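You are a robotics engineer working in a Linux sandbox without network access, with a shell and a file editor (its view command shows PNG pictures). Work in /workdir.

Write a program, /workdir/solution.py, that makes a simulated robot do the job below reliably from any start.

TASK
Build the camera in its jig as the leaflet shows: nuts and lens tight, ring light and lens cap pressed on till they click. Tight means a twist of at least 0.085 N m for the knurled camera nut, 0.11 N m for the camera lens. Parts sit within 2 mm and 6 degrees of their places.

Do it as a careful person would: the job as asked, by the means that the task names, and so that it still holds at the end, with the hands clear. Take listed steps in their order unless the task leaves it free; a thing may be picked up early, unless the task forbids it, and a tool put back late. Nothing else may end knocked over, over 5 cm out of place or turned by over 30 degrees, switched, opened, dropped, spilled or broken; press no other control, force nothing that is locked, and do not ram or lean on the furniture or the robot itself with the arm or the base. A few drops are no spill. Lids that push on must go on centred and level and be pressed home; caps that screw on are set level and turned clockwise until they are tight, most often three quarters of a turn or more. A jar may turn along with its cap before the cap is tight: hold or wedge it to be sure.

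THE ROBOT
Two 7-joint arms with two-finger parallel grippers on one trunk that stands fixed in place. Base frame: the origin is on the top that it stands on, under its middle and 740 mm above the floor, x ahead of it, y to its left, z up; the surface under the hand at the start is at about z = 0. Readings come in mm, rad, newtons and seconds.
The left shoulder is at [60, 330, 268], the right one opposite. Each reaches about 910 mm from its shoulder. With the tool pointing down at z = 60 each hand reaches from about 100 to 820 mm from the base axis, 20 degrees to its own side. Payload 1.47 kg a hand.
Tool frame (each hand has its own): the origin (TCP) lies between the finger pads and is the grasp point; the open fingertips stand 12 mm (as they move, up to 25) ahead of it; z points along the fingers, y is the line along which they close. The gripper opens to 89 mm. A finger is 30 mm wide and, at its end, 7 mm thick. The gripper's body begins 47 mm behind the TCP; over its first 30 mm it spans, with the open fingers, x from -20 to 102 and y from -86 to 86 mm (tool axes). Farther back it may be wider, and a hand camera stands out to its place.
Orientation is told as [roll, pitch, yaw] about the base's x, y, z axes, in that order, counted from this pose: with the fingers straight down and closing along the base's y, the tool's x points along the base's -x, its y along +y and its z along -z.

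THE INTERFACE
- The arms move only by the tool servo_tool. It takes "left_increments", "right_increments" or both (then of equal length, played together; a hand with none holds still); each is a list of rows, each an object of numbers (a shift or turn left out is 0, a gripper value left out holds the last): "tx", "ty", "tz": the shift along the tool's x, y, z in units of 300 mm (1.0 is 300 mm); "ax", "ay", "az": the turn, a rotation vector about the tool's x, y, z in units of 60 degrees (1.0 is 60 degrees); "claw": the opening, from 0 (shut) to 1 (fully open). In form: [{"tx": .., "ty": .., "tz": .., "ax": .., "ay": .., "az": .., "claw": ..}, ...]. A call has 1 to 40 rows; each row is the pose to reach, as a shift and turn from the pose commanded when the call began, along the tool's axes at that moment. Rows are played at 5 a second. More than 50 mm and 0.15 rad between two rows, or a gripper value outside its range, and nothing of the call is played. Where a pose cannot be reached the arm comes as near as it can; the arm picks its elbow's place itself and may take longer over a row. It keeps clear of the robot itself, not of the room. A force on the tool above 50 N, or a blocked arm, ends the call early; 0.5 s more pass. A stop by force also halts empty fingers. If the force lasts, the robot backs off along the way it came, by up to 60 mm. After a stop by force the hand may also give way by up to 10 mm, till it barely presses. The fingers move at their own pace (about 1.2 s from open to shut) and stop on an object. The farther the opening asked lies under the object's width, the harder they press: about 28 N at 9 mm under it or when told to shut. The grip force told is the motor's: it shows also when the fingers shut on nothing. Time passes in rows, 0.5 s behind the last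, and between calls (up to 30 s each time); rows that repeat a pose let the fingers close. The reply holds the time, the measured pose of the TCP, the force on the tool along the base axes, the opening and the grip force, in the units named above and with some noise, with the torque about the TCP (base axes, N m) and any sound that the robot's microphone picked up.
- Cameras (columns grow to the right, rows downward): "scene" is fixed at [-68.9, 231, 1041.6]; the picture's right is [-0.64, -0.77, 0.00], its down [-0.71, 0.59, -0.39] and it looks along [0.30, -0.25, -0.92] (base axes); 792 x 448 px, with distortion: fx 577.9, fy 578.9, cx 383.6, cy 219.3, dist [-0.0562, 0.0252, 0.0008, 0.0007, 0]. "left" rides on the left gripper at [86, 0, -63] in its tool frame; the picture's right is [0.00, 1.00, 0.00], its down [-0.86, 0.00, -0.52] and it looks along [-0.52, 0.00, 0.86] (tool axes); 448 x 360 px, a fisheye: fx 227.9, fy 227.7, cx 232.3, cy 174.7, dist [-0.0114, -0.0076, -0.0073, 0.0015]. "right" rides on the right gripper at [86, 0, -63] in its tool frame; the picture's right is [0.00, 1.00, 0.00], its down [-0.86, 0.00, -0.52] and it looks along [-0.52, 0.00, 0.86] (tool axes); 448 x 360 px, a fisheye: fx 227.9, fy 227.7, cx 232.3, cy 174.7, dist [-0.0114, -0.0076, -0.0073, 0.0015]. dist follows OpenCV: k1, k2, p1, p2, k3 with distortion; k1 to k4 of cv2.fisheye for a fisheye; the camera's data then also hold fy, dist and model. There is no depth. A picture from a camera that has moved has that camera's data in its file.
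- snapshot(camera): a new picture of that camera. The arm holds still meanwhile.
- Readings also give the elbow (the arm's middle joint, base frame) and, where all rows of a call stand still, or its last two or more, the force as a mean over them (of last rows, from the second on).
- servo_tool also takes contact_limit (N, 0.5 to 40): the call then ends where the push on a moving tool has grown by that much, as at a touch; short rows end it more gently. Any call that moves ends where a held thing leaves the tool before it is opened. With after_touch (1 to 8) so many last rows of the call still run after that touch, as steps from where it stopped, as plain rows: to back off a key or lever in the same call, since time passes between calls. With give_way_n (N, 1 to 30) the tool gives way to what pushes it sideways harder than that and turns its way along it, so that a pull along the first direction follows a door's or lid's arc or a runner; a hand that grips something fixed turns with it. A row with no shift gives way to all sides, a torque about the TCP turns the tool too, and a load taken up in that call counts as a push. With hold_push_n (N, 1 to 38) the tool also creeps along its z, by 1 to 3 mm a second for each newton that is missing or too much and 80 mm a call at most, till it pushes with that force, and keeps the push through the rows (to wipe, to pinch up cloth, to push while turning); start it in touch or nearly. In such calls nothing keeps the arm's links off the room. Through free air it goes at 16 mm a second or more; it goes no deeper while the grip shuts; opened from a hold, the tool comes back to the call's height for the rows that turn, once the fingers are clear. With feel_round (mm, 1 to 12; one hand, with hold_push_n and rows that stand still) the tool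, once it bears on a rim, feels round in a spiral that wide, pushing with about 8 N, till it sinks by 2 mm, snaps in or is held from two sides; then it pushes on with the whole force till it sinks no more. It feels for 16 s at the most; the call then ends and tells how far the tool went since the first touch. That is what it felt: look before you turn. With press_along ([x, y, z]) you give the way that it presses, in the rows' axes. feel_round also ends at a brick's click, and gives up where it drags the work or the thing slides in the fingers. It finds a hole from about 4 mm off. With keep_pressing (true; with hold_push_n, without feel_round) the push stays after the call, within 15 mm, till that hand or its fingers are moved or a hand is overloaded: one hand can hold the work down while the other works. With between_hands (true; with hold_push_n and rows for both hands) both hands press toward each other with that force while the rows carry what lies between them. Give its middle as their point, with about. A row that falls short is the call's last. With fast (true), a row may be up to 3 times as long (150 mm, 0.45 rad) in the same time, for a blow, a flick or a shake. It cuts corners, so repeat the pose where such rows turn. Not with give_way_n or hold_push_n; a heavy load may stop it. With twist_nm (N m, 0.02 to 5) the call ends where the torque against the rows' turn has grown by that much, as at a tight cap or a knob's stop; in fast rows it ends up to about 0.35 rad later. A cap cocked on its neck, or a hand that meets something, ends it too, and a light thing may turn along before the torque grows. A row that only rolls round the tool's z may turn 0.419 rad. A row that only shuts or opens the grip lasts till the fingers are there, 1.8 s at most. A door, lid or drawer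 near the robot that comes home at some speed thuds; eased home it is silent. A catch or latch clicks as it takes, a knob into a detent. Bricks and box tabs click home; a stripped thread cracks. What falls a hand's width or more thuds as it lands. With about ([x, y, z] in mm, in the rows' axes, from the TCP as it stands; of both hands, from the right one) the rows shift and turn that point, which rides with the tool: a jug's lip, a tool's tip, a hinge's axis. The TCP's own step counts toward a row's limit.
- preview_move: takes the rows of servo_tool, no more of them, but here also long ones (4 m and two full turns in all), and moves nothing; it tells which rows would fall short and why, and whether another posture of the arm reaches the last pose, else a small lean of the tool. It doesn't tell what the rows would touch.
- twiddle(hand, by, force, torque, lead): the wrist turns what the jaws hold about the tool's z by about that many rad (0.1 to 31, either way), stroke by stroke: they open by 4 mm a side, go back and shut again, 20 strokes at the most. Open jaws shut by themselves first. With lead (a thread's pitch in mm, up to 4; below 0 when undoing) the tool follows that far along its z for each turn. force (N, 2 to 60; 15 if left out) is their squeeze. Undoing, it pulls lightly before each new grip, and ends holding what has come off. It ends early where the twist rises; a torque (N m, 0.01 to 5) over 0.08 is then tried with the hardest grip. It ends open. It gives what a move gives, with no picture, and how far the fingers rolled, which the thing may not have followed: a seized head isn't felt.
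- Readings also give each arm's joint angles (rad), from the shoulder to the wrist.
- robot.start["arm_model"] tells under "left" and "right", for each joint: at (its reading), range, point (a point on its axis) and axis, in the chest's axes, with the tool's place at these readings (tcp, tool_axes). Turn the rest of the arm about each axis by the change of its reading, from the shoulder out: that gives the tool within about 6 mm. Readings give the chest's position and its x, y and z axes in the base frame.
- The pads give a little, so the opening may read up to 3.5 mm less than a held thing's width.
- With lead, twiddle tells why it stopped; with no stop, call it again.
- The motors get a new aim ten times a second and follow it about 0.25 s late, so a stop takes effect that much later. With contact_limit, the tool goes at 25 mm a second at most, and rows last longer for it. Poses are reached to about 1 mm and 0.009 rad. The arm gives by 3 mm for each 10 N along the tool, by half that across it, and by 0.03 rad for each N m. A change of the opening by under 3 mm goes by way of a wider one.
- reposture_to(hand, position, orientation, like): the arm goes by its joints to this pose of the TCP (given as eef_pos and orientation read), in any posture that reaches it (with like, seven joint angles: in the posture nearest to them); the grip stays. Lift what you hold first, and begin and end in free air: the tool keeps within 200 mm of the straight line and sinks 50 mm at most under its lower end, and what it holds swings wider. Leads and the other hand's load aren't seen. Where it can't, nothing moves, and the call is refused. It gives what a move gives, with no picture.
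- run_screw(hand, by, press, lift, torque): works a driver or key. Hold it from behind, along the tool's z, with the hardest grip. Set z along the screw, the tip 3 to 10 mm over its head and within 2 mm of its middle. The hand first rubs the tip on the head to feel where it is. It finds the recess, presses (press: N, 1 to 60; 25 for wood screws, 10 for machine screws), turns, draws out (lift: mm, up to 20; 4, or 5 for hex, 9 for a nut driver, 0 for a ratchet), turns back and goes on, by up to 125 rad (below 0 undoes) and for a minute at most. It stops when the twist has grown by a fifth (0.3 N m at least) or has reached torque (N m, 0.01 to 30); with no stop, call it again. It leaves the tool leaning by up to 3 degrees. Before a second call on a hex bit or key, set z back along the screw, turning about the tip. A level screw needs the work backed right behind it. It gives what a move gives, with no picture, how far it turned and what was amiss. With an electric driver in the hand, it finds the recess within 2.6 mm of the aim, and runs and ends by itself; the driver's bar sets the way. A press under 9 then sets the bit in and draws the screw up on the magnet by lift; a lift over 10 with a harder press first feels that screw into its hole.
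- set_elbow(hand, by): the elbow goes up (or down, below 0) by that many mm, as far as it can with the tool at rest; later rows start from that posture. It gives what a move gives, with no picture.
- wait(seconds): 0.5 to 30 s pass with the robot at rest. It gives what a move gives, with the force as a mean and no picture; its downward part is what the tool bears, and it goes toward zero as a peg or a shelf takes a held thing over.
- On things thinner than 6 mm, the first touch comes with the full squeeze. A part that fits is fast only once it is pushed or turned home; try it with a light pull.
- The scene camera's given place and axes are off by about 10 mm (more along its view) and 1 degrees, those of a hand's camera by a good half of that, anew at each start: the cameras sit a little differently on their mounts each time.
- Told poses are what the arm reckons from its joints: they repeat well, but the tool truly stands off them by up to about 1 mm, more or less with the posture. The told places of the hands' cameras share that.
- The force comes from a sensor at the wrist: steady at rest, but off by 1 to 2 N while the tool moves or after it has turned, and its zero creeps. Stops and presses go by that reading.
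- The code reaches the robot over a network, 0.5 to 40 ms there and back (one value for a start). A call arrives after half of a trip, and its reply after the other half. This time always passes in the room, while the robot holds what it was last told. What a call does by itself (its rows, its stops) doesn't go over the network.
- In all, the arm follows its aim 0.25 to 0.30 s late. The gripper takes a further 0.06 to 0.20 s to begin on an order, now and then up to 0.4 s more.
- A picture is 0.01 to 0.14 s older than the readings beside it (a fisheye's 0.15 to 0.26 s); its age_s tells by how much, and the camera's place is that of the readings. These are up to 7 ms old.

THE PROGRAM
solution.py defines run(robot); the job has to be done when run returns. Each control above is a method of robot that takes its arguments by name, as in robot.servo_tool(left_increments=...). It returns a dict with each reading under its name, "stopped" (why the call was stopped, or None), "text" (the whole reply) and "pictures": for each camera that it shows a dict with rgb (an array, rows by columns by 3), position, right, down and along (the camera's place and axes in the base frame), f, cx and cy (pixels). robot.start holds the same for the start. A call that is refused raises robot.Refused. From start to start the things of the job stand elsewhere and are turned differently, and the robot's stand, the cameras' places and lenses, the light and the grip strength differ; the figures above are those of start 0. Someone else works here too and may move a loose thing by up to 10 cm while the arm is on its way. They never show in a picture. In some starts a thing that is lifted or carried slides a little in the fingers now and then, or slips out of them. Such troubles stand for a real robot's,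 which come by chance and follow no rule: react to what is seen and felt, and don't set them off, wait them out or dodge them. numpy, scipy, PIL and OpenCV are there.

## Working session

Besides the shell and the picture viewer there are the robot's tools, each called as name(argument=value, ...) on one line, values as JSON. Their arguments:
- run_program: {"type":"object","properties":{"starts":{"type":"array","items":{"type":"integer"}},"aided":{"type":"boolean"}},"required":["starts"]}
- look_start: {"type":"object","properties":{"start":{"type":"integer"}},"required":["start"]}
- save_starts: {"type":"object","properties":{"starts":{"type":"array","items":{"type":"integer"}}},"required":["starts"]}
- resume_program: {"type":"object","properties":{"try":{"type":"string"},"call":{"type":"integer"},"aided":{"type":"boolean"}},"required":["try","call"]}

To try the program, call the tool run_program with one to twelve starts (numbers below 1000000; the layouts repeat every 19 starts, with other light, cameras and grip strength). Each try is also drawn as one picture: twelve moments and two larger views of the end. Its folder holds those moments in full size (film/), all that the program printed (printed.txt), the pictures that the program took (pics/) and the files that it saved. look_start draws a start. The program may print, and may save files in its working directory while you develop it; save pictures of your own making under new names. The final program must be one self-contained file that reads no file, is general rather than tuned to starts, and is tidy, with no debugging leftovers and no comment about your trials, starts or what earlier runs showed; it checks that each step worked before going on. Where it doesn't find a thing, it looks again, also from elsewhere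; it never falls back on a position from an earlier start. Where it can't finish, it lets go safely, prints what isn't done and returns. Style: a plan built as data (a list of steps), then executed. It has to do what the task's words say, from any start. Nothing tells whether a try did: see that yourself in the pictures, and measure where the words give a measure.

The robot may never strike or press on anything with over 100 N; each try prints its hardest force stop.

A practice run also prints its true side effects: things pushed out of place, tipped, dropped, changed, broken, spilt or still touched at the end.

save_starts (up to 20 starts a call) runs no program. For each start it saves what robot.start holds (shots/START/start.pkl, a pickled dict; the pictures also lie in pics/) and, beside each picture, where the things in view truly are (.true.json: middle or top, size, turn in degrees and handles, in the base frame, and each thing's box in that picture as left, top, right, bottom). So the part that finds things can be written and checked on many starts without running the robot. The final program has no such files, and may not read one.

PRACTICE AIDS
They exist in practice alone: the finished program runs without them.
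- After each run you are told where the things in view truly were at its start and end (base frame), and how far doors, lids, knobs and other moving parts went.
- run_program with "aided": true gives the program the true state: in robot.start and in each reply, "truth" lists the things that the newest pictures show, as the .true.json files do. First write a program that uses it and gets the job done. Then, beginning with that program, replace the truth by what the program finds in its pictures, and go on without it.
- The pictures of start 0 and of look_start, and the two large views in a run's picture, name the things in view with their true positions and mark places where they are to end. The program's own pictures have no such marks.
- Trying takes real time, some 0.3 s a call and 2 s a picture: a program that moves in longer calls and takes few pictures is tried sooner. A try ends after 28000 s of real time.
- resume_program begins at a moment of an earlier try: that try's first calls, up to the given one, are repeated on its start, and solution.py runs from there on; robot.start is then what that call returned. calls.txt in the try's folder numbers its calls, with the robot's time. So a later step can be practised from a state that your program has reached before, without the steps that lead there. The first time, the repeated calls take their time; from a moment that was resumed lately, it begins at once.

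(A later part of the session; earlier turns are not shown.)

View /workdir/runs/023_start4/film.png

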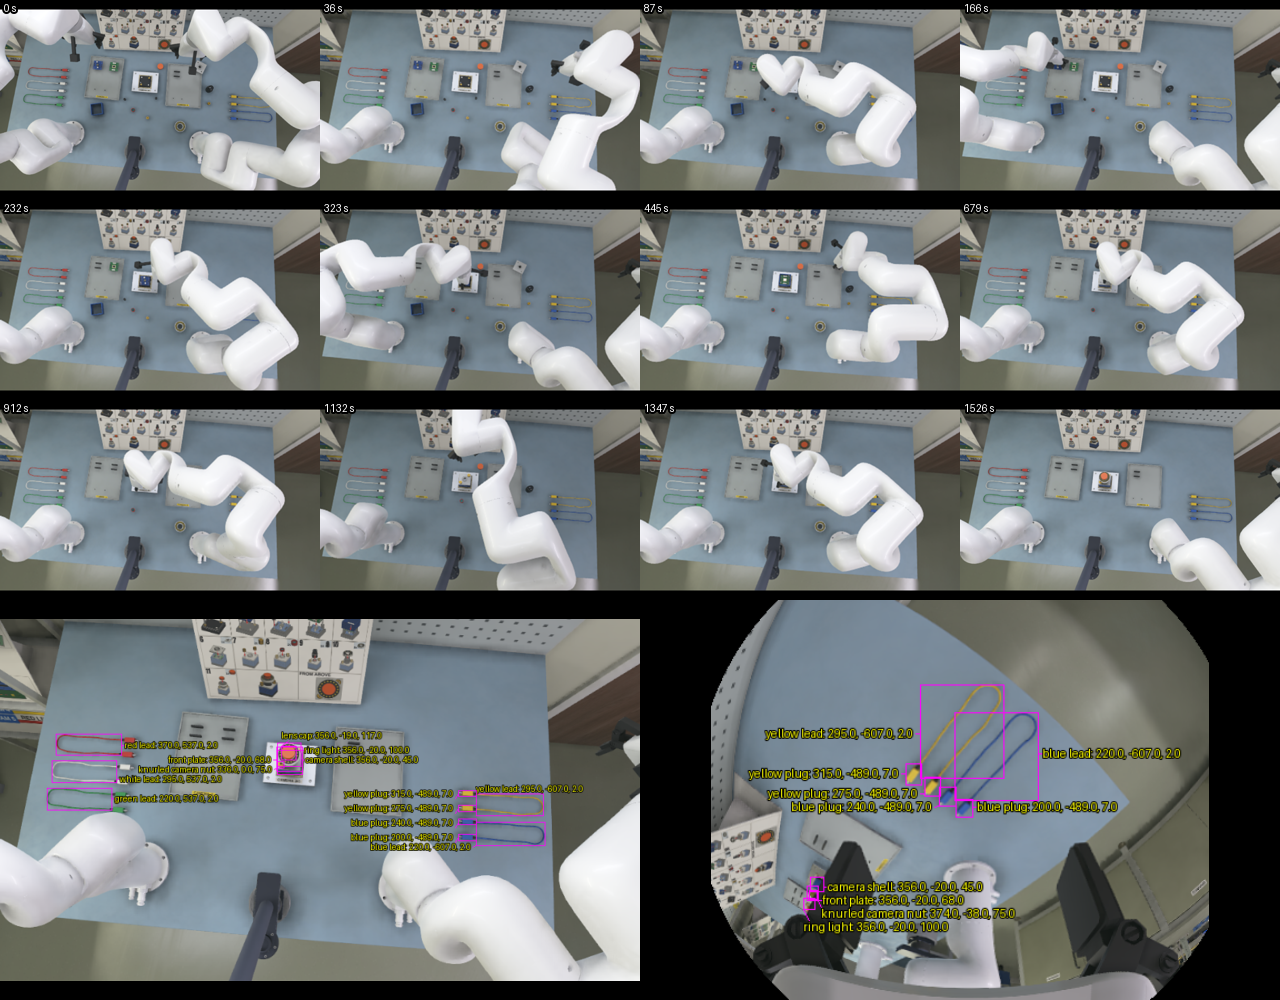

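```bash
cd /workdir/runs/023_start4; ls; wc -l trace.txt calls.txt; tail -3 calls.txt; head -150 trace.txt | cut -c1-230
```

```text
calls.txt
film
film.png
log.pkl
pics
printed.txt
solution.py
trace.txt
  1119 trace.txt
   768 calls.txt
  1887 total
766 1522.2 s servo_tool
767 1523.1 s servo_tool
768 1525.9 s reposture_to
[0 0s] >get_bearings 
[0 0s]  >survey  3.14
[1 2s]   .servo r 4  [ 413.9 -204.6  340.3] [-0. -0.  0.] F [ 0.2  0.  -0.4] gap 88.8 0.1 
[2 5s]   .repos r 0 {'position': [308.54398730826574, -643.3307638509934, 340.0], 'orientation': [0.0, 0.0, 2.241592653589793]} [ 308.5 -643.8  339.7] [-0.   -0.    2.24] F [-0.5  1.6  0.1] gap 88.8 0.1 
[3 6s]   .servo l 3  [416.6 200.5 339.9] [0. 0. 0.] F [ 0.1 -0.2 -0.1] gap 88.8 0.2 
[4 10s]   .repos l 0 {'position': [308.54398730826574, 643.3307638509934, 340.0], 'orientation': [0.0, 0.0, -2.241592653589793]} [308.3 643.6 340.4] [ 0.   -0.   -2.24] F [0.9 0.6 1. ] gap 88.8 0.0 
[5 11s]   .servo l 3  [308.5 643.3 340.3] [ 0.   -0.   -2.24] F [1.2 0.5 1.1] gap 88.8 0.1 
[6 13s]   .servo l 5  [233.6 549.3 318.7] [-0.    0.   -2.24] F [1.2 0.8 1.1] gap 88.8 0.1 
[8 15s]   .servo l 7  [326.5 411.7 318.9] [-0.01  0.   -2.85] F [1.  1.1 1.3] gap 88.8 0.2 
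[10 17s]   .servo l 8  [316.1 220.9 317.8] [-0.01 -0.01  2.74] F [1.1 0.8 1.4] gap 88.8 0.0 
[12 19s]   .servo l 7  [210.9  94.  320.4] [0.   0.   2.14] F [0.9 0.5 1.3] gap 88.8 0.1 
[14 21s]   .servo l 7  [259.6 -62.2 321.1] [0.   0.01 2.04] F [0.8 0.7 1.4] gap 88.8 0.1 
[16 23s]   .servo l 7  [396.2  46.4 320.6] [0.01 0.   2.44] F [1.2 0.7 1.5] gap 88.8 0.0 
[18 25s]   .servo l 7  [480.8 199.9 320.1] [ 0.   -0.    2.84] F [1.2 0.8 1.4] gap 88.8 0.0 
[20 27s]   .servo l 8  [495.5 395.8 319.8] [ 0.   -0.   -2.99] F [1.4 1.  1.5] gap 88.8 0.1 
[22 29s]   .servo l 8  [424.3 578.  319.4] [ 0.    0.   -2.55] F [1.2 0.5 1.1] gap 88.8 0.0 
[24 30s]   .servo l 2  [423.9 578.2 339.4] [ 0.    0.   -2.55] F [1.3 0.7 1.2] gap 88.8 0.0 
[25 32s]   .repos l 0 {'position': [308.54398730826574, 643.3307638509934, 340.0], 'orientation': [0.0, 0.0, -2.241592653589793]} [308.4 643.5 339.5] [ 0.    0.   -2.24] F [1.1 0.4 1.4] gap 88.8 0.2 
[26 33s]   .servo r 3  [ 308.7 -643.6  339.8] [-0.    0.    2.24] F [-0.5  1.7  0. ] gap 88.8 0.2 
[27 34s]   .servo r 5  [ 233.6 -548.8  320. ] [ 0.01 -0.    2.24] F [-0.4  1.5  0.2] gap 88.8 0.0 
[29 36s]   .servo r 7  [ 327.1 -411.9  319.9] [ 0.01 -0.    2.84] F [-0.4  1.8  0.1] gap 88.8 0.2 
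[31 38s]   .servo r 8  [ 316.6 -220.   318.9] [ 0.01 -0.   -2.74] F [-0.6  1.8  0.2] gap 88.8 0.1 
[33 41s]   .servo r 7  [210.9 -94.1 318.5] [-0.   -0.   -2.14] F [-0.2  1.3  0.3] gap 88.8 0.1 
[35 43s]   .servo r 7  [259.3  63.  318. ] [-0.   -0.01 -2.04] F [-0.4  1.5 -0.1] gap 88.8 0.1 
[37 45s]   .servo r 7  [396.2 -46.6 317.8] [-0.   -0.   -2.44] F [-0.2  1.7  0.2] gap 88.8 0.0 
[39 47s]   .servo r 7  [ 480.  -199.4  317.9] [ 0.   -0.01 -2.84] F [-0.3  2.   0.3] gap 88.8 0.1 
[41 49s]   .servo r 8  [ 494.5 -395.1  318.9] [ 0.   -0.    2.99] F [-0.3  1.8 -0.2] gap 88.8 0.1 
[43 51s]   .servo r 8  [ 422.6 -578.   320.1] [0.   0.   2.54] F [-0.3  1.7 -0.1] gap 88.8 0.1 
[44 51s]  <survey #18 
[44 51s]   <locate ([358.98 -15.96   0.     0.    -0.     0.25] 0.74) 
[44 51s]   <locate ([356.85 -13.52   0.     0.    -0.     0.2 ] 0.94) 
[44 51s]   <locate ([358.63 -15.58  -0.     0.    -0.     0.59] 0.67) 
[44 51s]  <find_jig [358.15 -15.02  -0.     0.     0.     0.2 ] 5s
[45 67s]  .servo r 28  [357.3 -15.4 106. ] [-0.01 -0.   -0.76] F [-0.4  0.6  0.1] gap 88.8 0.1 
[47 69s]  .servo r 7  [397.3 -52.9 106. ] [-0.01 -0.   -0.76] F [-0.2  0.8  0.3] gap 88.8 0.0 
[49 73s]  .servo r 17  [357.  -15.3 106.1] [-0.   -0.01 -2.33] F [-0.2  1.3  0.1] gap 88.8 0.1 
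[51 75s]  .servo r 7  [319.2 -55.6 106.1] [-0.   -0.01 -2.33] F [-0.5  1.5  0.3] gap 88.8 0.1 
[53 78s]  .servo r 8  [361.7 -40.  119.9] [-0.35 -0.   -2.33] F [-0.5  0.6 -0.3] gap 88.8 0.1 
[55 80s]  .servo r 11  [333.1 -12.2 120.4] [ 0.35 -0.01 -2.33] F [-0.2  2.1  0.4] gap 88.8 0.1 
[57 85s]  .servo r 20  [357.6 -15.4 105.5] [0.01 0.   2.38] F [-0.2  1.4  0.3] gap 88.8 0.1 
[59 87s]  .servo r 7  [317.9  23.2 108.7] [-0.   -0.    2.38] F [-0.4  1.8  0.2] gap 88.8 0.1 
[60 87s]   align #8 from [354.33 -19.65  -0.     0.     0.     0.2 ] to [354.19 -19.73  -0.08  -0.    -0.     0.17] d [-0.14 -0.08 -0.08] match 0.71
[60 87s]  <calibrate ([-3.25  2.36  0.52  0.01  0.    0.  ] [354.19 -19.73  -0.08  -0.    -0.     0.17] 0.71) 2s
[61 96s]  .servo r 32  [ 308.8 -643.9  338.7] [ 0.   -0.01  2.24] F [ 0.   1.6 -0.1] gap 88.8 0.0 
[62 103s]  .servo l 31  [356.7 -15.5 107.5] [0.01 0.   0.72] F [ 0.8 -0.1  0.5] gap 88.8 0.1 
[64 105s]  .servo l 7  [398.5  20.5 108.1] [0.01 0.   0.72] F [0.7 0.2 0.2] gap 88.8 0.0 
[66 109s]  .servo l 17  [356.8 -14.9 108.4] [ 0.01 -0.01  2.28] F [1.1 0.5 1.4] gap 88.8 0.1 
[68 111s]  .servo l 7  [321.6  26.6 108. ] [ 0.01 -0.01  2.28] F [1.2 0.8 1.2] gap 88.8 0.1 
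[70 113s]  .servo l 8  [332.2 -16.7 121.8] [-0.35 -0.    2.29] F [0.9 0.4 0.4] gap 88.8 0.1 
[72 116s]  .servo l 11  [362.1   9.3 122. ] [ 0.35 -0.01  2.29] F [1.5 0.7 1.5] gap 88.8 0.1 
[74 121s]  .servo l 20  [357.2 -14.8 108.1] [ 0.   -0.01 -2.43] F [1.4 0.8 1.1] gap 88.8 0.1 
[76 123s]  .servo l 7  [315.4 -51.1 107.6] [ 0.   -0.01 -2.43] F [1.1 0.9 1.1] gap 88.8 0.1 
[77 123s]   align #8 from [355.28 -19.74   0.     0.     0.     0.2 ] to [355.21 -19.98  -0.27   0.     0.    -0.08] d [-0.07 -0.24 -0.27] match 0.77
[77 123s]  <calibrate ([ 0.43  1.1  -5.98 -0.   -0.01  0.  ] [355.21 -19.98  -0.27   0.     0.    -0.08] 0.77) 2s
[77 123s]  >chart  #18
[77 123s]   <locate ([192.82 212.78  -0.2   -0.    -0.    12.54] 0.73) 1s
[77 123s]   <locate ([ 459.73 -302.95    9.88    0.      0.     66.6 ] 0.86) 1s
[77 123s]   <locate ([ 138.94 -216.     -1.89    0.      0.      0.  ] 0.79) 
[77 123s]   <locate ([428.16 242.26  14.65  -0.    -0.    -1.39] 0.87) 1s
[77 123s]   <locate ([425.62 154.04  12.03  -0.    -0.    -1.48] 0.82) 2s
[77 123s]   <locate ([ 342.32 -356.73    0.83    0.      0.     -0.  ] 0.86) 
[77 123s]   <locate ([449.01 -93.19  -0.35  -0.     0.    -0.  ] 0.93) 
[77 123s]   <locate ([204.26  30.6    0.82   0.    -0.     0.  ] 0.70) 
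[77 123s]   <locate ([ 267.89 -358.45   -0.19    0.     -0.      0.  ] 0.81) 
[77 123s]   <locate ([169.29 -47.77  -1.48   0.     0.     0.  ] 0.74) 
[77 123s]   <locate ([255.53  78.81  -1.42   0.     0.    -0.  ] 0.73) 
[77 123s]   <locate ([274.52 -83.59   0.66   0.    -0.     0.  ] 0.71) 
[77 123s]   chart [7, 9, 11, 13, 15, 17, 19, 21, 23, 28, 30, 32, 34, 36, 38, 40, 42, 44] clutter 1678
[77 123s]       leaflet@[532.78  14.38   5.15   1.41 -59.99   1.71] mid [532.78  14.38   5.15]
[77 123s]       tray@[364.52 199.6   -0.     0.     0.    -1.27] mid [364.52 199.6    5.5 ]
[77 123s]       tray@[ 354.68 -225.13    0.      0.      0.     -0.03] mid [ 354.68 -225.13    5.5 ]
[77 123s]       tray rib@[416.46 241.46   0.     0.     0.    -1.27] mid [416.46 241.46   7.5 ]
[77 123s]       tray rib@[414.56 155.48  -0.     0.     0.    -1.27] mid [414.56 155.48   7.5 ]
[77 123s]       tray rib@[440.95 240.92  -0.     0.     0.    -1.27] mid [440.95 240.92   7.5 ]
[77 123s]       tray rib@[439.05 154.94  -0.     0.     0.    -1.27] mid [439.05 154.94   7.5 ]
[77 123s]       tray rib@[ 405.71 -182.15    0.      0.      0.     -0.03] mid [ 405.71 -182.15    7.5 ]
[77 123s]       tray rib@[ 430.21 -182.17    0.      0.      0.     -0.03] mid [ 430.21 -182.17    7.5 ]
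[77 123s]       shell@[192.82 212.78  -0.2   -0.    -0.    12.54] mid [192.82 212.78  16.8 ]
[77 123s]       front plate@[ 459.73 -302.95    9.88    0.      0.     66.6 ] mid [ 459.73 -302.95   16.28]
[77 123s]       ring light@[ 138.94 -216.     -1.89    0.      0.      0.  ] mid [ 138.94 -216.      4.26]
[77 123s]       power board@[428.16 242.26  14.65  -0.    -0.    -1.39] mid [428.16 242.26  20.3 ]
[77 123s]       sensor board@[425.62 154.04  12.03  -0.    -0.    -1.48] mid [425.62 154.04  15.08]
[77 123s]       lens@[ 342.32 -356.73    0.83    0.      0.     -0.  ] mid [ 342.32 -356.73   25.58]
[77 123s]       lens cap@[449.01 -93.19  -0.35  -0.     0.    -0.  ] mid [449.01 -93.19   5.55]
[77 123s]       infrared filter@[204.26  30.6    0.82   0.    -0.     0.  ] mid [204.26  30.6    6.82]
[77 123s]       nut@[ 267.89 -358.45   -0.19    0.     -0.      0.  ] mid [ 267.89 -358.45    7.21]
[77 123s]       nut@[169.29 -47.77  -1.48   0.     0.     0.  ] mid [169.29 -47.77   5.92]
[77 123s]       spacer@[255.53  78.81  -1.42   0.     0.    -0.  ] mid [255.53  78.81   6.58]
[77 123s]       spacer@[274.52 -83.59   0.66   0.    -0.     0.  ] mid [274.52 -83.59   8.66]
[77 123s] ==================== STEP 0 <power board(0, 0)>
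[77 123s] >fetch  <power board(0, 0)>
[77 123s]  >spot  power board
[77 123s]  <spot power board@[428.16 242.26  14.65  -0.    -0.    -1.39] 
[77 123s]  >choose  power board@[428.16 242.26  14.65  -0.    -0.    -1.39] <power board(0, 0)>
[78 123s]   .preview l 21 every row is in reach
[78 123s]  <choose (Move(1.0 left grasp[  0.     0.    20.72   0.     0.   180.  ] goal[354.7  -19.85  35.     0.     0.    -0.08]) True) 
[78 123s]  >measure  left power board@[428.16 242.26  14.65  -0.    -0.    -1.39] [  0.     0.    20.72 180.    -0.     0.  ]
[78 123s]   >close_views  left [428.16 242.26  35.36 179.99  -2.18   0.  ]
[79 123s]    .preview l 18 every row is in reach
[80 152s]    .servo l 19  [377.4 243.4  74.6] [ 0.   -0.    3.12] F [1.6 0.6 1.3] gap 88.8 0.1 
[82 154s]    .servo l 7  [427.5 242.6  59.3] [ 0.   -0.    3.12] F [1.7 0.4 1. ] gap 88.8 0.2 
[83 154s]   <close_views (v81 v83) 
[83 154s]   refine (v81 v83) power board from [428.16 242.26  14.65  -0.    -0.    -1.39] to [427.41 241.53  14.39  -0.    -0.    -1.5 ] match 0.89
[83 154s]  <measure True 
[83 154s]  >pick_up  left power board@[427.41 241.53  14.39  -0.    -0.    -1.5 ] [  0.     0.    20.72 180.    -0.     0.  ]
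[84 157s]   .servo l 3  [427.4 242.6  59.3] [ 0.   -0.    3.12] F [1.7 0.4 0.9] gap 56.1 0.1 
[85 158s]   .servo l 2  [426.4 241.5  59.6] [ 0.   -0.    3.12] F [1.6 0.5 1.1] gap 56.1 0.0 
[86 160s]   .servo l 6 {'contact_limit': 8} [425.8 241.6  34.9] [ 0.   -0.    3.12] F [-0.1  0.   0.3] gap 56.1 0.2 
[87 161s]   .servo l 2  [425.8 241.5  35. ] [ 0.   -0.    3.12] F [0.2 0.  0.1] gap 56.1 0.1 
[88 162s]   .servo l 2  [427.1 241.6  35.2] [ 0.   -0.    3.11] F [-0.1  0.   0. ] gap 56.1 0.1 
[89 163s]   .servo l 2  [427.9 241.9  35.1] [-0.   -0.    3.12] F [-0.4 -0.3  0. ] gap 56.1 0.1 
[90 164s]   .servo l 2  [426.9 241.5  35.2] [-0.   -0.    3.11] F [-0.2  0.1  0. ] gap 56.1 0.0 
[91 165s]   .servo l 2  [426.9 241.5  35.2] [-0.   -0.    3.12] F [-0.1 -0.1  0.2] gap 56.1 0.0 
[92 166s]   .servo l 2  [428.  241.7  35. ] [-0.   -0.    3.12] F [-0.1  0.1 -0.1] gap 56.1 0.0 
[93 167s]   .servo l 2  [427.9 241.7  35. ] [-0.   -0.    3.12] F [0.  0.1 0. ] gap 56.1 0.0 
[94 168s]   .servo l 3  [428.  240.7  34.9] [0.01 0.01 3.12] F [0. 0. 0.] gap 47.9 22.2 
[95 170s]   .servo l 5  [427.9 240.8  50. ] [0.01 0.01 3.12] F [-0.1 -0.2 -0.4] gap 47.9 22.6 
[95 170s] <fetch Move(1.0 left grasp[  0.     0.    20.72   0.     0.   180.  ] goal[354.7  -19.85  35.     0.     0.    -0.08]) 2s
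[95 170s] >insert  <power board(0, 0)> Move(1.0 left grasp[  0.     0.    20.72   0.     0.   180.  ] goal[354.7  -19.85  35.     0.     0.    -0.08])
[95 170s]  >close_views  left [354.7  -19.85  55.72 180.    -0.12   0.  ]
[96 170s]   .preview l 17 every row is in reach
[97 174s]   .servo l 18  [304.1 -19.7 125.7] [ 0.   -0.    3.13] F [-0.1  0.  -0.3] gap 47.9 22.2 
[99 176s]   .servo l 7  [353.9 -19.5 110. ] [0.   0.   3.14] F [-0.1 -0.3 -0.1] gap 47.9 22.5 
[100 176s]  <close_views (v98 v100) 
[100 176s]  >check_load  left v100
[100 176s]   align (v100) from [353.46 -19.54  89.39  -0.11   0.    -0.09] to [353.01 -19.55  89.31   0.29   0.29   0.02] d [-0.45 -0.01 -0.08] match 0.64
[100 176s]  >measure_build  left (v98 v100)
[100 176s]   align (v98 v100) from [355.21 -19.98  -0.27   0.     0.    -0.08] to [355.14 -20.04  -0.16   0.     0.     0.23] d [-0.07 -0.07  0.11] match 0.88
[100 176s]  <measure_build [ 0.34 -2.07 -0.16  0.    0.    0.3 ] 
[101 178s]  .servo l 3  [353.9 -19.7 100.8] [0.   0.   3.14] F [-0.1 -0.1 -0.2] gap 47.9 22.1 
[102 179s]  .servo l 2  [355.1 -20.6 101. ] [ 0.    0.   -3.13] F [ 0.  -0.1 -0.2] gap 47.9 22.7 
[103 180s]  .servo l 2  [356.  -19.6 100.7] [ 0.    0.   -3.13] F [ 0.  -0.2 -0.3] gap 47.9 22.4 
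[104 181s]  .servo l 2  [356.3 -19.4 101.6] [-0.01  0.    3.14] F [ 0.  -0.1 -0.1] gap 47.9 21.8 
[105 182s]  .servo l 2  [355.1 -20.6 100.7] [ 0.    0.   -3.13] F [0.1 0.1 0. ] gap 47.9 22.3 
[106 183s]  .servo l 2  [355.1 -20.6 100.6] [0.   0.   3.14] F [ 0.2  0.  -0.4] gap 47.9 22.2 
[107 184s]  .servo l 2  [356.  -19.3 101.3] [0.   0.   3.14] F [ 0.1 -0.2  0. ] gap 47.9 21.9 
[108 186s]  .servo l 25 {'contact_limit': 6} [356.2 -20.2  85.7] [0.01 0.   3.14] F [-0.4  0.2  0.4] gap 47.9 22.4 stopped in row 11 (left hand): the force on the tool changed by as much as was asked; the commanded pose now lies o
[109 187s]  .servo l 2  [356.1 -19.1  86.7] [-0.   -0.01 -3.14] F [ 0.  -0.1  0. ] gap 47.9 22.2 
[110 191s]  .servo l 18 {'contact_limit': 6} [356.1 -19.1  55.4] [-0.   -0.01 -3.13] F [-0.3  0.2  0.6] gap 47.9 22.1 stopped in row 18 (left hand): the force on the tool changed by as much as was asked; the commanded pose now lie
[110 191s]  >let_go  left
[111 193s]   .servo l 3  [356.1 -19.1  55.4] [-0.   -0.01 -3.13] F [ 0.  -0.2 -0.1] gap 56.1 0.1 
[111 193s]  <let_go power board@[355.52 -19.04  34.79   0.17   0.4    0.49] 
[111 193s] <insert [ 0.34 -2.07 -0.16  0.    0.    0.3 ] 
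[111 193s] >withdraw  left
[112 195s]  .servo l 5  [356.9 -19.3 111.5] [-0.   -0.01 -3.13] F [0.1 0.1 0. ] gap 56.1 0.0 
[113 196s]  .servo l 3  [356.9 -19.3 111.5] [-0.   -0.01 -3.13] F [ 0.2  0.  -0.2] gap 88.8 0.1 
[113 196s] >inspect  left power board [355.14 -20.04  34.84   0.     0.     0.23] (jig@[355.14 -20.04  -0.16   0.     0.     0.23])
[114 196s]  align (v114) from [355.14 -20.04  34.84   0.     0.     0.23] to [356.15 -18.97  34.62   0.17   0.11  -0.02] d [ 1.01  1.07 -0.22] match 0.56
[114 196s] ==================== STEP 1 <spacer(19, -19)>
[114 196s] >fetch  <spacer(19, -19)>
```

```bash
cd /workdir/dev; cat > hl.sh <<'EOF'
#!/bin/bash
# high-level view of a trace
grep -E "STEP|\] *!|align|refine|<choose|twidd|heard|left the tool|REFUSED|out of reach|fall short|<measure |hold_push|Trace|Error|>recover" /workdir/runs/$1/trace.txt | sed -E 's/ from \[[^]]*\]//; s/ +/ /g; s/-?0\. /0 /g' | cut -c1-${2:-190}
EOF
chmod +x hl.sh; ./hl.sh 023_start4
```

```text
[60 87s] align #8 to [354.19 -19.73 -0.08 0 0 0.17] d [-0.14 -0.08 -0.08] match 0.71
[77 123s] align #8 to [355.21 -19.98 -0.27 0 0 -0.08] d [-0.07 -0.24 -0.27] match 0.77
[77 123s] ==================== STEP 0 <power board(0, 0)>
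[78 123s] <choose (Move(1.0 left grasp[ 0 0 20.72 0 0 180 ] goal[354.7 -19.85 35. 0 0 -0.08]) True) 
[83 154s] refine (v81 v83) power board to [427.41 241.53 14.39 0 0 -1.5 ] match 0.89
[83 154s] <measure True 
[100 176s] align (v100) to [353.01 -19.55 89.31 0.29 0.29 0.02] d [-0.45 -0.01 -0.08] match 0.64
[100 176s] align (v98 v100) to [355.14 -20.04 -0.16 0 0 0.23] d [-0.07 -0.07 0.11] match 0.88
[114 196s] align (v114) to [356.15 -18.97 34.62 0.17 0.11 -0.02] d [ 1.01 1.07 -0.22] match 0.56
[114 196s] ==================== STEP 1 <spacer(19, -19)>
[118 208s] <choose (Move(0.7 right grasp[ 0 0 31.92 0 0 180 ] goal[373.68 -38.88 36.6 0 0 89.92]) True) 2s
[123 216s] refine (v121 v123) spacer to [273.57 -83.19 0.99 0 0 0 ] match 0.83
[123 216s] <measure True 
[135 234s] align (v135) to [372.62 -37.85 86.75 0.16 -0.4 90.22] d [ 0.32 -0.08 -0.44] match 0.69
[135 234s] align (v133 v135) to [354.92 -19.42 -0.2 0 0 0.5 ] d [ 0.73 0.31 -0.12] match 0.61
[149 254s] align (v149) to [373.98 -38.17 36.33 -0.18 0.09 90.5 ] d [-0.1 0.08 -0.07] match 0.79
[149 254s] ==================== STEP 2 <spacer(-19, 19)>
[151 261s] <choose (Move(0.6 left grasp[ 0 0 31.92 0 0 120 ] goal[335.73 -0.83 36.6 0 0 -15.08]) True) 1s
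[156 270s] refine (v154 v156) spacer to [256.17 78.93 0.14 0 0 0 ] match 0.97
[156 270s] <measure True 
[167 284s] align (v167) to [335.57 -0.88 85.35 0.05 0.59 -14.92] d [-0.2 -0.1 -0.08] match 0.53
[167 284s] align (v165 v167) to [355.41 -19.39 -0.13 0 0 0.27] d [0.19 0.58 0.14] match 0.50
[179 302s] align (v179) to [336.68 -0.87 36.34 0.53 0.07 -14.73] d [ 0.36 -0.39 -0.13] match 0.81
[179 302s] ==================== STEP 3 <sensor board(0, 0)>
[180 302s] <choose (Move(1.1 left grasp[ 0 0 20.42 0 0 90 ] goal[354.7 -19.85 52.6 0 0 -0.08]) True) 
[185 308s] refine (v183 v185) sensor board to [425.74 153.94 14.6 0 0 -1.36] match 0.85
[185 308s] <measure True 1s
[196 323s] align (v196) to [354.4 -19.87 89.26 0.31 0.65 -0.15] d [ 0.01 0.19 -0.14] match 0.71
[196 323s] align (v194 v196) to [355.58 -19.26 -0.23 0 0 0.67] d [0.37 0.71 0.04] match 0.38
[210 342s] align (v210) to [355.53 -19.85 52.48 0.22 -0.05 0.6 ] d [-0.05 -0.58 0.11] match 0.73
[210 342s] ==================== STEP 4 <shell(0, 0)>
[211 342s] <choose (Move(1.2 left grasp[ 0 -6.6 35.07 15.74 -15.74 89. ] goal[155. 90 0 0 0 30.]) False) 1s
[216 349s] refine (v214 v216) shell to [192.83 213.2 -0.44 0 0 12.55] match 0.81
[216 349s] <measure True 
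[231 380s] <choose (Move(0.2 right grasp[ 0 0 36.23 0 0 -90 ] goal[354.7 -19.85 28. 0 0 -0.08]) True) 
[236 390s] refine (v234 v236) shell to [154.54 88.97 -0.24 0 0 30.21] match 0.89
[236 390s] <measure True 
[250 409s] align (v250) to [352.85 -18.92 87.4 0.71 -0.14 0.53] d [-0.22 0.04 0.23] match 0.61
[250 409s] align (v248 v250) to [354.37 -20.63 -0.03 0 0 0.39] d [ 0.19 -0.91 0.05] match 0.51
[262 428s] align (v262) to [354.93 -20.29 27.82 0.03 0.54 0.17] d [ 0.55 0.34 -0.15] match 0.85
[262 428s] ==================== STEP 5 <front plate(0, 0)>
[263 428s] <choose (Move(0.6 right grasp[ 0 0 32.08 0 0 150 ] goal[354.7 -19.85 62. 0 0 -0.08]) True) 
[268 435s] refine (v266 v268) front plate to [ 459.34 -302.24 9.32 0 0 66.69] match 0.96
[268 435s] <measure True 1s
[280 452s] align (v280) to [352.94 -19.33 85.58 -0.19 -0.35 0.2 ] d [ 0.12 -0.16 -0.83] match 0.81
[280 452s] align (v278 v280) to [354.84 -20.04 -0.03 0 0 0.44] d [ 0.65 -0.31 0.05] match 0.61
[294 469s] align (v294) to [354.68 -19.76 62.21 0.17 0.25 0.6 ] d [-0.16 0.27 0.24] match 0.76
[294 469s] ==================== STEP 6 <nut(19, -19)>
[295 469s] <choose (Move(0.3 right grasp[ 0 0 30.46 0 0 -105. ] goal[373.68 -38.88 72.5 0 0 -30.08]) True) 
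[300 477s] refine (v298 v300) nut to [168.55 -48.13 0.6 0 0 0 ] match 0.81
[300 477s] <measure True 
[317 498s] align (v317) to [373.77 -40.03 86.76 -0.64 -0.28 -30.1 ] d [-0.46 -0.58 -0.35] match 0.59
[317 498s] align (v315 v317) to [354.74 -20.2 -0.14 0 0 0.64] d [ 0.55 -0.47 -0.07] match 0.63
[326 507s] align (v326) to [372.5 -40.17 86.17 -0.47 -0.04 -29.59] d [-0.45 -0.52 -0.33] match 0.59
[326 507s] align (v324 v326) to [355.22 -19.85 0.11 0 0 0.62] d [ 1.03 -0.12 0.19] match 0.60
[351 576s] .twidd r 0 {'by': 12.0, 'force': 18, 'torque': 0.12325, 'lead': 0.7} [372.1 -38.6 106.1] [-0.01 0 1.32] F [ 0.5 -0.5 -0.6] gap 22.1 0.2 fingers rolled: 12.008 | strokes: 5
[360 628s] .twidd r 0 {'by': 12.0, 'force': 18, 'torque': 0.12325, 'lead': 0.7} [372.8 -38.8 104.4] [-0.01 -0.01 1.32] F [ 0.1 -0.2 -0.6] gap 22.1 0.1 fingers rolled: 12.008 | strokes: 5
[369 679s] .twidd r 0 {'by': 12.0, 'force': 18, 'torque': 0.12325, 'lead': 0.7} [373.4 -39.3 102. ] [-0.01 0 1.31] F [ 0.8 -0.7 -0.6] gap 22.1 0.0 fingers rolled: 12.008 | strokes: 5
[374 702s] .twidd r 0 {'by': 12.0, 'force': 18, 'torque': 0.12325, 'lead': 0.7} [373.3 -38.3 103.1] [-0.01 0 2.74] F [ 0.1 0.1 -0.4] gap 22.1 0.0 fingers rolled: 1.833 | strokes: 3 | stopped
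[380 720s] .twidd r 0 {'by': 12.0, 'force': 18, 'torque': 0.12325, 'lead': 0.7} [374.2 -38.1 103.1] [-0.01 0 -2.55] F [ 0.4 0.5 -0.5] gap 21.4 0.1 fingers rolled: 0.017 | strokes: 2 | stoppe
[384 725s] align (v384) to [373. -38.96 68.21 0.32 -0.08 -29.38] d [-1.42 -0.31 0.1 ] match 0.71
[384 725s] ==================== STEP 7 <nut(-19, 19)>
[385 725s] <choose (Move(1.1 right grasp[ 0 0 30.46 0 0 165. ] goal[335.73 -0.83 72.5 0 0 59.92]) True) 
[390 734s] refine (v388 v390) nut to [ 267.64 -358.51 0.42 0 0 0 ] match 0.74
[390 734s] <measure True 
[403 752s] align (v403) to [335.26 -1.74 86.92 -0.6 0.67 59.9 ] d [-0.63 -0.63 -0.3 ] match 0.63
[403 752s] align (v401 v403) to [354.78 -20.23 0.07 0 0 -0.33] d [ 0.6 -0.5 0.15] match 0.65
[420 815s] .twidd r 0 {'by': 12.0, 'force': 18, 'torque': 0.12325, 'lead': 0.7} [335.3 -0.8 106. ] [ 0 0 1.44] F [ 0.2 -0.2 0.4] gap 22.1 0.2 fingers rolled: 12.008 | strokes: 5
[426 864s] .twidd r 0 {'by': 12.0, 'force': 18, 'torque': 0.12325, 'lead': 0.7} [335.2 0.4 104.9] [ 0.01 0 1.43] F [-0.1 -0.6 0.2] gap 22.1 0.0 fingers rolled: 12.008 | strokes: 5
[431 912s] .twidd r 0 {'by': 12.0, 'force': 18, 'torque': 0.12325, 'lead': 0.7} [335.8 -0.1 104.7] [0.01 0.01 1.43] F [-0.1 -0.4 -0.1] gap 22.1 0.0 fingers rolled: 12.008 | strokes: 5
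[440 939s] .twidd r 0 {'by': 12.0, 'force': 18, 'torque': 0.12325, 'lead': 0.7} [336.2 -0.6 104.2] [ 0.01 -0.01 2.96] F [-0.1 0 0.1] gap 22.1 0.0 fingers rolled: 1.833 | strokes: 3 | stopped
[443 955s] .twidd r 0 {'by': 12.0, 'force': 18, 'torque': 0.12325, 'lead': 0.7} [335.4 -0.8 103.2] [0 0 -2.39] F [-0.3 0 0.2] gap 22.1 0.1 fingers rolled: 0.017 | strokes: 2 | stopped: the t
[447 959s] align (v447) to [335.3 -1.51 68.05 -0.45 -0.04 59.67] d [-0.59 -0.38 -0.01] match 0.76
[447 959s] ==================== STEP 8 <infrared filter(0, 0)>
[451 970s] <choose (Move(0.4 left grasp[ 0 0 30.99 0 0 120 ] goal[354.7 -19.85 71. 0 0 14.92]) True) 1s
[456 980s] refine (v454 v456) infrared filter to [206.79 28.07 -4.21 0 0 0 ] match 0.00
[456 980s] !measure the infrared filter is not where it was seen
[456 980s] !fetch the infrared filter is not where it was seen
[456 980s] >recover 
[500 1046s] <choose (Move(0.4 left grasp[ 0 0 30.99 0 0 120 ] goal[354.7 -19.85 71. 0 0 14.92]) True) 
[505 1056s] refine (v503 v505) infrared filter to [194.33 81.33 -0.09 0 0 0 ] match 0.97
[505 1056s] <measure True 
[522 1077s] align (v522) to [354.69 -19.15 90.53 0.16 0.32 14.99] d [-0.71 0.67 1.22] match 0.85
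[522 1077s] !check_load the infrared filter slid in the fingers
[522 1077s] !insert the infrared filter slid in the fingers
[522 1077s] >recover 
[574 1157s] <choose (Move(0.4 left grasp[ 0 0 30.99 0 0 150 ] goal[354.7 -19.85 71. 0 0 -15.08]) True) 1s
[579 1166s] refine (v577 v579) infrared filter to [254.33 -9.23 -0.49 0 0 0 ] match 0.99
[579 1166s] <measure True 
[594 1184s] align (v594) to [354.27 -19.55 91.44 -0.01 0.2 -15.01] d [-0.57 0.52 -0.17] match 0.66
[594 1184s] align (v592 v594) to [355.43 -19.8 -0.17 0 0 0.44] d [0.21 0.18 0.1 ] match 0.56
[606 1199s] align (v606) to [355.77 -19.83 70.58 -0.18 0.05 -14.56] d [ 0.34 -0.03 -0.25] match 0.87
[606 1199s] ==================== STEP 9 <lens(0, 0)>
[610 1209s] <choose (Move(0.2 right grasp[ 0 0 40.49 0 0 180 ] goal[354.7 -19.85 70.3 0 0 44.92]) True) 
[615 1216s] refine (v613 v615) lens to [ 341.89 -356.54 -0.33 0 0 0 ] match 0.86
[615 1216s] <measure True 
[632 1239s] align (v632) to [352.15 -20 93.08 -0.63 1.9 45.12] d [-0.11 -0.07 1.01] match 0.75
[632 1239s] align (v630 v632) to [354.25 -19.8 -0.13 0 0 0.52] d [ 0.06 -0.07 -0.05] match 0.59
[644 1300s] .twidd r 0 {'by': 12.0, 'force': 18, 'torque': 0.1595, 'lead': 0.8} [354.5 -20.4 111.4] [0 0 1.38] F [ 0 -0.3 -0.3] gap 48.8 0.2 fingers rolled: 12.008 | strokes: 5
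[650 1347s] .twidd r 0 {'by': 12.0, 'force': 18, 'torque': 0.1595, 'lead': 0.8} [354.9 -20.2 111.1] [-0.01 0 -1.9 ] F [0 0.1 0 ] gap 48.8 0.0 fingers rolled: 6.667 | strokes: 5 | stopped: th
[659 1368s] .twidd r 0 {'by': 12.0, 'force': 18, 'torque': 0.1595, 'lead': 0.8} [355.1 -19.8 110.6] [0 0 -2.46] F [0.3 0.4 0.1] gap 48.8 0.1 fingers rolled: 0.017 | strokes: 2 | stopped: the
[663 1374s] align (v663) to [354.76 -20.11 68.08 -0.3 1.09 45.52] d [ 0.51 -0.31 0.2 ] match 0.88
[663 1374s] ==================== STEP 10 <ring light(0, 0)>
[664 1374s] <choose (Move(2.4 right grasp[ 2.13 3.69 27.04 -11.99 -6.92 -119.53] goal[180 -85. 0 0 0 0.]) False) 2s
[665 1374s] .preview r 19 right hand would fall short: row 13, 14, 15, 16, 17, 18, 19 (row 13: the arm would meet the robot's body; short by 13.0 mm and 0.017 rad; no clear posture reaches t
[669 1383s] refine (v667 v669) ring light to [ 139.2 -216.23 0.13 0 0 0 ] match 0.81
[669 1383s] <measure True 
[689 1411s] <choose (Move(0.2 right grasp[ 0 0 24.97 0 0 -90 ] goal[354.7 -19.85 94. 0 0 -45.08]) True) 
[694 1417s] refine (v692 v694) ring light to [179.97 -85.05 0.26 0 0 0 ] match 0.88
[694 1417s] <measure True 
[705 1432s] align (v705) to [354.65 -19.67 126.9 0.08 -0.35 -44.87] d [-0.1 -0.08 0.14] match 0.74
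[705 1432s] align (v703 v705) to [355.09 -19.65 0.04 0 0 0.37] d [0.9 0.07 0.12] match 0.54
[713 1443s] .servo r 16 {'contact_limit': 6} [355.2 -20 119.8] [ 0 0 -2.35] F [ 0.2 0 -2.1] gap 53.5 23.0 heard: snap | stopped in row 16 (right hand): the force on the tool changed by as mu
[722 1459s] .servo r 10 {'hold_push_n': 16} [355.5 -19.1 130.2] [ 0 0 -2.33] F [-2.5 -5.6 15.6] gap 37.0 2.4 
[725 1462s] align (v725) to [355.26 -19.69 94.48 -0.02 -0.28 -44.63] d [ 0.16 -0.04 0.43] match 0.83
[725 1462s] ==================== STEP 11 <lens cap(0, 0)>
[726 1462s] <choose (Move(0.2 right grasp[ 0 0 27.55 0 0 -150 ] goal[354.7 -19.85 110 0 0 14.92]) True) 1s
[731 1469s] refine (v729 v731) lens cap to [448. -92.51 -0.67 0 0 0 ] match 0.92
[731 1469s] <measure True 
[745 1487s] align (v745) to [354.43 -20.14 127.21 -1.03 0.11 14.9 ] d [-0.35 -0.32 0.38] match 0.56
[745 1487s] align (v743 v745) to [355.11 -19.74 0.1 0 0 0.18] d [ 0.92 -0.01 0.18] match 0.57
[760 1508s] .servo r 2 [355.8 -19.2 148.9] [0 0 -2.33] F [-0.1 0.1 0.2] gap 9.6 0.1 heard: snap
[762 1512s] .servo r 10 {'hold_push_n': 16} [355.7 -18.7 147.8] [ 0 0 -2.33] F [-2.5 -5.8 15.5] gap 9.9 0.1 
[765 1516s] align (v765) to [354.49 -20.01 110.51 -1.13 -0.62 15.18] d [-0.62 -0.27 0.41] match 0.80
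[765 1516s] >recover 
```

```bash
cd /workdir/dev; ./hl.sh 023_start7 175 | grep -v "<measure True" | grep -v twidd
```

```text
[60 89s] align #8 to [304. -19.71 -0.47 0 0 0.58] d [-0.08 0.24 -0.47] match 0.72
[77 126s] align #8 to [304.54 -19.93 -0.37 0 0 0.29] d [ 0.01 0.02 -0.37] match 0.78
[77 126s] ==================== STEP 0 <power board(0, 0)>
[78 126s] <choose (Move(1.0 left grasp[ 0 0 20.72 0 0 180 ] goal[304.27 -19.82 35. 0 0 0.29]) True) 
[83 158s] refine (v81 v83) power board to [373.73 221.47 14.79 0 0 -0.17] match 0.91
[100 181s] align (v100) to [302.59 -19.9 88.7 0.36 -0.02 0.9 ] d [-0.71 -0.5 -0.3 ] match 0.65
[100 181s] align (v98 v100) to [304.35 -20.03 -0.44 0 0 0.27] d [-0.19 -0.1 -0.07] match 0.76
[109 196s] align (v109) to [304.04 -20.77 34.75 -0.14 -0.6 0.68] d [-0.31 -0.73 0.19] match 0.59
[109 196s] ==================== STEP 1 <spacer(19, -19)>
[110 196s] <choose (Move(1.9 left grasp[ 0 0 31.92 0 0 150 ] goal[323.37 -38.72 36.6 0 0 -44.71]) True) 1s
[111 196s] .preview l 19 left hand would fall short: row 18, 19 (row 18: joint 2, 4 at its end (1 is at the shoulder); short by 16.0 mm and 0.0 rad; another posture of the arm
[115 204s] refine (v113 v115) spacer to [230.62 259.33 4.76 0 0 0 ] match 0.88
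[132 226s] align (v132) to [322.39 -37.91 87.1 0.14 -0.08 -44.8 ] d [-0.46 0.07 0.14] match 0.58
[132 226s] align (v130 v132) to [304.98 -19.81 -0.4 0 0 0.89] d [ 0.44 0.13 -0.03] match 0.54
[144 244s] align (v144) to [324.13 -38.39 36.21 0.31 0.09 -44.11] d [-0.14 0.12 0.01] match 0.54
[144 244s] ==================== STEP 2 <spacer(-19, 19)>
[145 244s] <choose (Move(1.4 left grasp[ 0 0 36.92 0 0 165. ] goal[285.18 -0.92 36.6 0 0 -44.71]) True) 1s
[150 253s] refine (v148 v150) spacer to [287.46 294.68 4.75 0 0 0 ] match 0.00
[150 253s] !measure the spacer is not where it was seen
[150 253s] !fetch the spacer is not where it was seen
[150 253s] >recover 
[196 329s] <choose (Move(1.0 left grasp[ 0 0 31.92 0 0 180 ] goal[285.18 -0.92 36.6 0 0 -74.71]) True) 
[201 337s] refine (v199 v201) spacer to [295.62 357.14 0.51 0 0 0 ] match 0.75
[214 355s] align (v214) to [285.32 -1.05 87.21 0.29 -0.45 -74.57] d [-0.37 0.45 -0.2 ] match 0.72
[214 355s] align (v212 v214) to [304.89 -20.01 -0.29 0 0 0.85] d [ 0.35 -0.07 0.08] match 0.59
[226 373s] align (v226) to [285.2 -0.9 36.33 0.06 0.26 -74.15] d [-0.41 0.39 0.02] match 0.84
[226 373s] ==================== STEP 3 <sensor board(0, 0)>
[227 373s] <choose (Move(1.0 left grasp[ 0 0 20.42 0 0 180 ] goal[304.27 -19.82 52.6 0 0 0.29]) True) 
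[232 380s] refine (v230 v232) sensor board to [373.66 133.64 14.83 0 0 -0.02] match 0.83
[244 396s] .servo l 5 [373.9 133.5 50 ] [0 0 3.14] F [0.1 0.3 0.3] gap 7.1 1.6 stopped in row 5 (left hand): the held thing left the tool; the commanded pose is now the measur
[244 396s] !pick_up the left arm was stopped: stopped in row 5 (left hand): the held thing left the tool; the commanded pose is now the measured one
[244 396s] !fetch the left arm was stopped: stopped in row 5 (left hand): the held thing left the tool; the commanded pose is now the measured one
[244 396s] >recover 
[291 474s] <choose (Move(1.0 left grasp[ 0 0 20.42 0 0 90 ] goal[304.27 -19.82 52.6 0 0 0.29]) True) 
[296 482s] refine (v294 v296) sensor board to [373.58 131.37 14.65 0 0 -0.33] match 0.81
[313 503s] align (v313) to [303.61 -19.95 90.27 -0.02 1.06 0.42] d [-0.49 -0.19 0.12] match 0.76
[313 503s] align (v311 v313) to [304.32 -19.68 -0.37 0 0 0.55] d [-0.22 0.25 0 ] match 0.48
[327 521s] align (v327) to [305.06 -20.21 52.26 0.04 -0.2 1.09] d [ 0.75 -0.53 0.02] match 0.85
[327 521s] ==================== STEP 4 <shell(0, 0)>
[328 521s] <choose (Move(0.2 left grasp[ 0 0 36.23 0 0 180 ] goal[304.27 -19.82 28. 0 0 0.29]) True) 
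[333 528s] refine (v331 v333) shell to [369.85 321.34 -0.4 0 0 11.4 ] match 0.91
[341 540s] .servo l 22 [371.2 311.6 138.7] [ 0 0 -2.95] F [-0.2 0.4 0.3] gap 0.0 20.3 stopped in row 7 (left hand): the held thing left the tool; the commanded pose is now the
[341 540s] !close_views the left arm was stopped: stopped in row 7 (left hand): the held thing left the tool; the commanded pose is now the measured one
[341 540s] !insert the left arm was stopped: stopped in row 7 (left hand): the held thing left the tool; the commanded pose is now the measured one
[341 540s] >recover 
[390 617s] <choose (Move(0.3 left grasp[ 0 0 36.23 0 0 90 ] goal[304.27 -19.82 28. 0 0 0.29]) True) 
[395 624s] refine (v393 v395) shell to [366.94 323.08 -0.08 0 0 14.01] match 0.85
[407 642s] align (v407) to [304.24 -19.63 86.45 -0.44 -0.17 0.76] d [-0.63 0.16 -0.47] match 0.63
[407 642s] align (v405 v407) to [304.88 -20.37 -0.37 0 0 1. ] d [ 0.33 -0.43 0 ] match 0.36
[423 664s] align (v423) to [304.36 -20.05 27.83 -0.09 -0.19 0.9 ] d [-0.52 0.32 0.19] match 0.79
[423 664s] ==================== STEP 5 <front plate(0, 0)>
[425 673s] <choose (Move(0.6 right grasp[ 0 0 32.08 0 0 150 ] goal[304.27 -19.82 62. 0 0 0.29]) True) 1s
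[430 681s] refine (v428 v430) front plate to [ 336.43 -243.43 4.75 0 0 0.93] match 0.96
[444 700s] align (v444) to [304.2 -20.18 87.35 -0.02 -0.08 0.22] d [-0.25 -0.15 0.1 ] match 0.86
[444 700s] align (v442 v444) to [303.96 -20.29 -0.5 0 0 1.55] d [-0.04 -0.58 -0.02] match 0.39
[452 711s] align (v452) to [304.31 -20.02 61.51 0.33 0.1 0.98] d [0.35 0.26 0 ] match 0.83
[452 711s] ==================== STEP 6 <nut(19, -19)>
[453 711s] <choose (Move(0.9 right grasp[ 0 0 35.46 0 0 -150 ] goal[323.37 -38.72 72.5 0 0 15.29]) True) 1s
[458 718s] refine (v456 v458) nut to [ 337.13 -120.28 -1.64 0 0 0 ] match 0.65
[469 732s] align (v469) to [322.95 -39.32 87.3 0.12 0.03 15.18] d [-0.45 -0.68 0.14] match 0.56
[469 732s] align (v467 v469) to [304.5 -20.44 -0.37 0 0 1.01] d [ 0.5 -0.73 0.1 ] match 0.67
[513 941s] align (v513) to [322.94 -39.28 67.67 -0.11 -0.24 16.01] d [-0.89 -0.18 0.04] match 0.62
[513 941s] ==================== STEP 7 <nut(-19, 19)>
[514 941s] <choose (Move(1.1 right grasp[ 0 0 35.46 0 0 180 ] goal[285.18 -0.92 72.5 0 0 60.29]) True) 
[519 949s] refine (v517 v519) nut to [ 310.28 -327.81 -0.98 0 0 0 ] match 0.74
[533 968s] align (v533) to [284.78 -1.97 87.12 -0.04 0.28 60.48] d [-0.36 -0.89 0.1 ] match 0.62
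[533 968s] align (v531 v533) to [304.43 -20.34 -0.41 0 0 -0.24] d [ 0.43 -0.63 0.07] match 0.66
[548 983s] align (v548) to [285.36 -1.92 86.63 -0.45 0.07 60.19] d [-0.23 -0.9 0.11] match 0.59
[548 983s] align (v546 v548) to [304.4 -20.18 -0.42 0 0 -0.29] d [ 0.4 -0.47 0.06] match 0.59
[586 1185s] align (v586) to [285.1 -1.29 67.57 -0.2 -0.09 59.71] d [-0.4 -0.21 -0.02] match 0.66
[586 1185s] ==================== STEP 8 <infrared filter(0, 0)>
[587 1185s] <choose (Move(2.0 right grasp[ 4.8 -1.29 30.49 16.48 -2.17 164.24] goal[ 305. -435. 0 0 0 0.]) False) 2s
[588 1185s] .preview r 25 right hand would fall short: row 20, 21, 22, 23, 24, 25 (row 20: the arm would meet the robot's body; short by 3.0 mm and 0.017 rad; no clear posture
[592 1194s] refine (v590 v592) infrared filter to [ 199.88 -365.44 -0.87 0 0 0 ] match 0.93
[608 1219s] <choose (Move(0.6 right grasp[ 0 0 30.99 0 0 135. ] goal[ 304.27 -19.82 71. 0 0 -179.71]) True) 1s
[613 1225s] refine (v611 v613) infrared filter to [ 304.63 -434.55 -0.66 0 0 0 ] match 0.93
[626 1240s] .preview r 32 right hand would fall short: row 30, 31, 32 (row 30: the arm would meet the robot's body; short by 2.0 mm and 0.733 rad; another posture of the arm r
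[630 1250s] align (v630) to [ 304.78 -21.24 93.48 -0.5 0.49 -179.69] d [ 1.08 -0.51 1.63] match 0.65
[630 1250s] !check_load the infrared filter slid in the fingers
[630 1250s] !insert the infrared filter slid in the fingers
[630 1250s] >recover 
[680 1330s] <choose (Move(0.4 left grasp[ 0 0 30.99 0 0 135. ] goal[304.27 -19.82 71. 0 0 0.29]) True) 1s
[685 1340s] refine (v683 v685) infrared filter to [204.75 -9.88 0.1 0 0 0 ] match 0.91
[701 1360s] align (v701) to [303.26 -20.66 92.7 1.24 -0.58 -0.07] d [-0.21 -0.09 0 ] match 0.75
[701 1360s] align (v699 v701) to [304.88 -20.41 -0.26 0 0 0.12] d [ 0.34 -0.48 0.11] match 0.59
[713 1374s] align (v713) to [304.84 -21.18 70.59 -0.01 0.1 0.12] d [-0.04 -0.76 -0.15] match 0.76
[713 1374s] ==================== STEP 9 <lens(0, 0)>
[715 1383s] <choose (Move(1.6 right grasp[ 6.71 11.62 37.06 -29.89 -17.26 -117.06] goal[ 305. -235. 5. 0 0 -30.]) False) 2s
[720 1393s] refine (v718 v720) lens to [ 121.69 -207.13 -0.31 0 0 0 ] match 0.79
[735 1419s] <choose (Move(0.2 right grasp[ 0 0 40.49 0 0 -135. ] goal[304.27 -19.82 70.3 0 0 0.29]) True) 
[740 1424s] refine (v738 v740) lens to [ 306.2 -234.88 4.3 0 0 -30 ] match 0.80
[757 1447s] align (v757) to [303.95 -20.65 91.55 -0.74 1.4 0.3 ] d [ 0.05 -0.02 -0.05] match 0.71
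[757 1447s] align (v755 v757) to [304.66 -20.12 -0.63 0 0 0.44] d [ 0.66 -0.41 -0.15] match 0.53
[798 1591s] align (v798) to [304.31 -20.46 67.61 -0.53 0.84 0.44] d [-0.35 -0.34 0.24] match 0.87
[798 1591s] ==================== STEP 10 <ring light(0, 0)>
[800 1598s] <choose (Move(0.4 left grasp[ 0 0 24.97 0 0 105. ] goal[304.27 -19.82 94. 0 0 15.29]) True) 
[805 1608s] refine (v803 v805) ring light to [158.08 -66.09 0.34 0 0 0 ] match 0.89
[816 1624s] align (v816) to [304.1 -20.33 126.31 0.09 -0.16 14.92] d [-0.31 -0.28 0.27] match 0.75
[816 1624s] align (v814 v816) to [304.75 -19.97 -0.33 0 0 0.42] d [ 0.2 -0.03 0.04] match 0.58
[819 1630s] .servo l 16 {'contact_limit': 6} [305.2 -20.3 118.9] [0 0 2.1] F [0.2 0.1 0.7] gap 53.9 24.9 heard: snap | stopped in row 16 (left hand): the force on the tool cha
[830 1648s] .servo l 10 {'hold_push_n': 16} [305.5 -20.7 130.2] [0 0 2.18] F [-4.3 7.3 15.7] gap 36.3 1.6 
[833 1651s] align (v833) to [305.16 -20.85 93.92 0.04 -0.01 15.42] d [ 0.41 -0.88 0.25] match 0.78
[833 1651s] ==================== STEP 11 <lens cap(0, 0)>
[835 1660s] <choose (Move(0.2 right grasp[ 0 0 27.55 0 0 165. ] goal[304.27 -19.82 110 0 0 60.29]) True) 
[840 1666s] refine (v838 v840) lens cap to [ 398.65 -375.34 -0.92 0 0 0 ] match 0.83
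[854 1686s] align (v854) to [305.07 -19.6 125.81 -0.64 0.41 60.41] d [ 0.59 0.22 -0.37] match 0.56
[854 1686s] align (v852 v854) to [305.07 -20.67 -0.58 0 0 0.13] d [ 1.07 -0.96 -0.1 ] match 0.54
[869 1701s] align (v869) to [304.74 -19.76 126.11 -1.15 0.95 60.17] d [ 0.36 0.09 -0.37] match 0.63
[869 1701s] align (v867 v869) to [305.02 -20.61 -0.58 0 0 0.19] d [ 1.02 -0.9 -0.11] match 0.53
[888 1726s] .servo r 2 [305.1 -20 149. ] [ 0 0 -2.24] F [0.1 0.4 0.1] gap 10.5 0.1 heard: snap
[890 1730s] .servo r 10 {'hold_push_n': 16} [306. -18.9 147.5] [ 0.01 0 -2.24] F [-5.3 -4.6 15.9] gap 10.5 0.3 
[893 1733s] align (v893) to [305. -20.36 109.5 -0.18 0.71 60.19] d [-0.02 0.25 0.08] match 0.76
[893 1733s] >recover 
```

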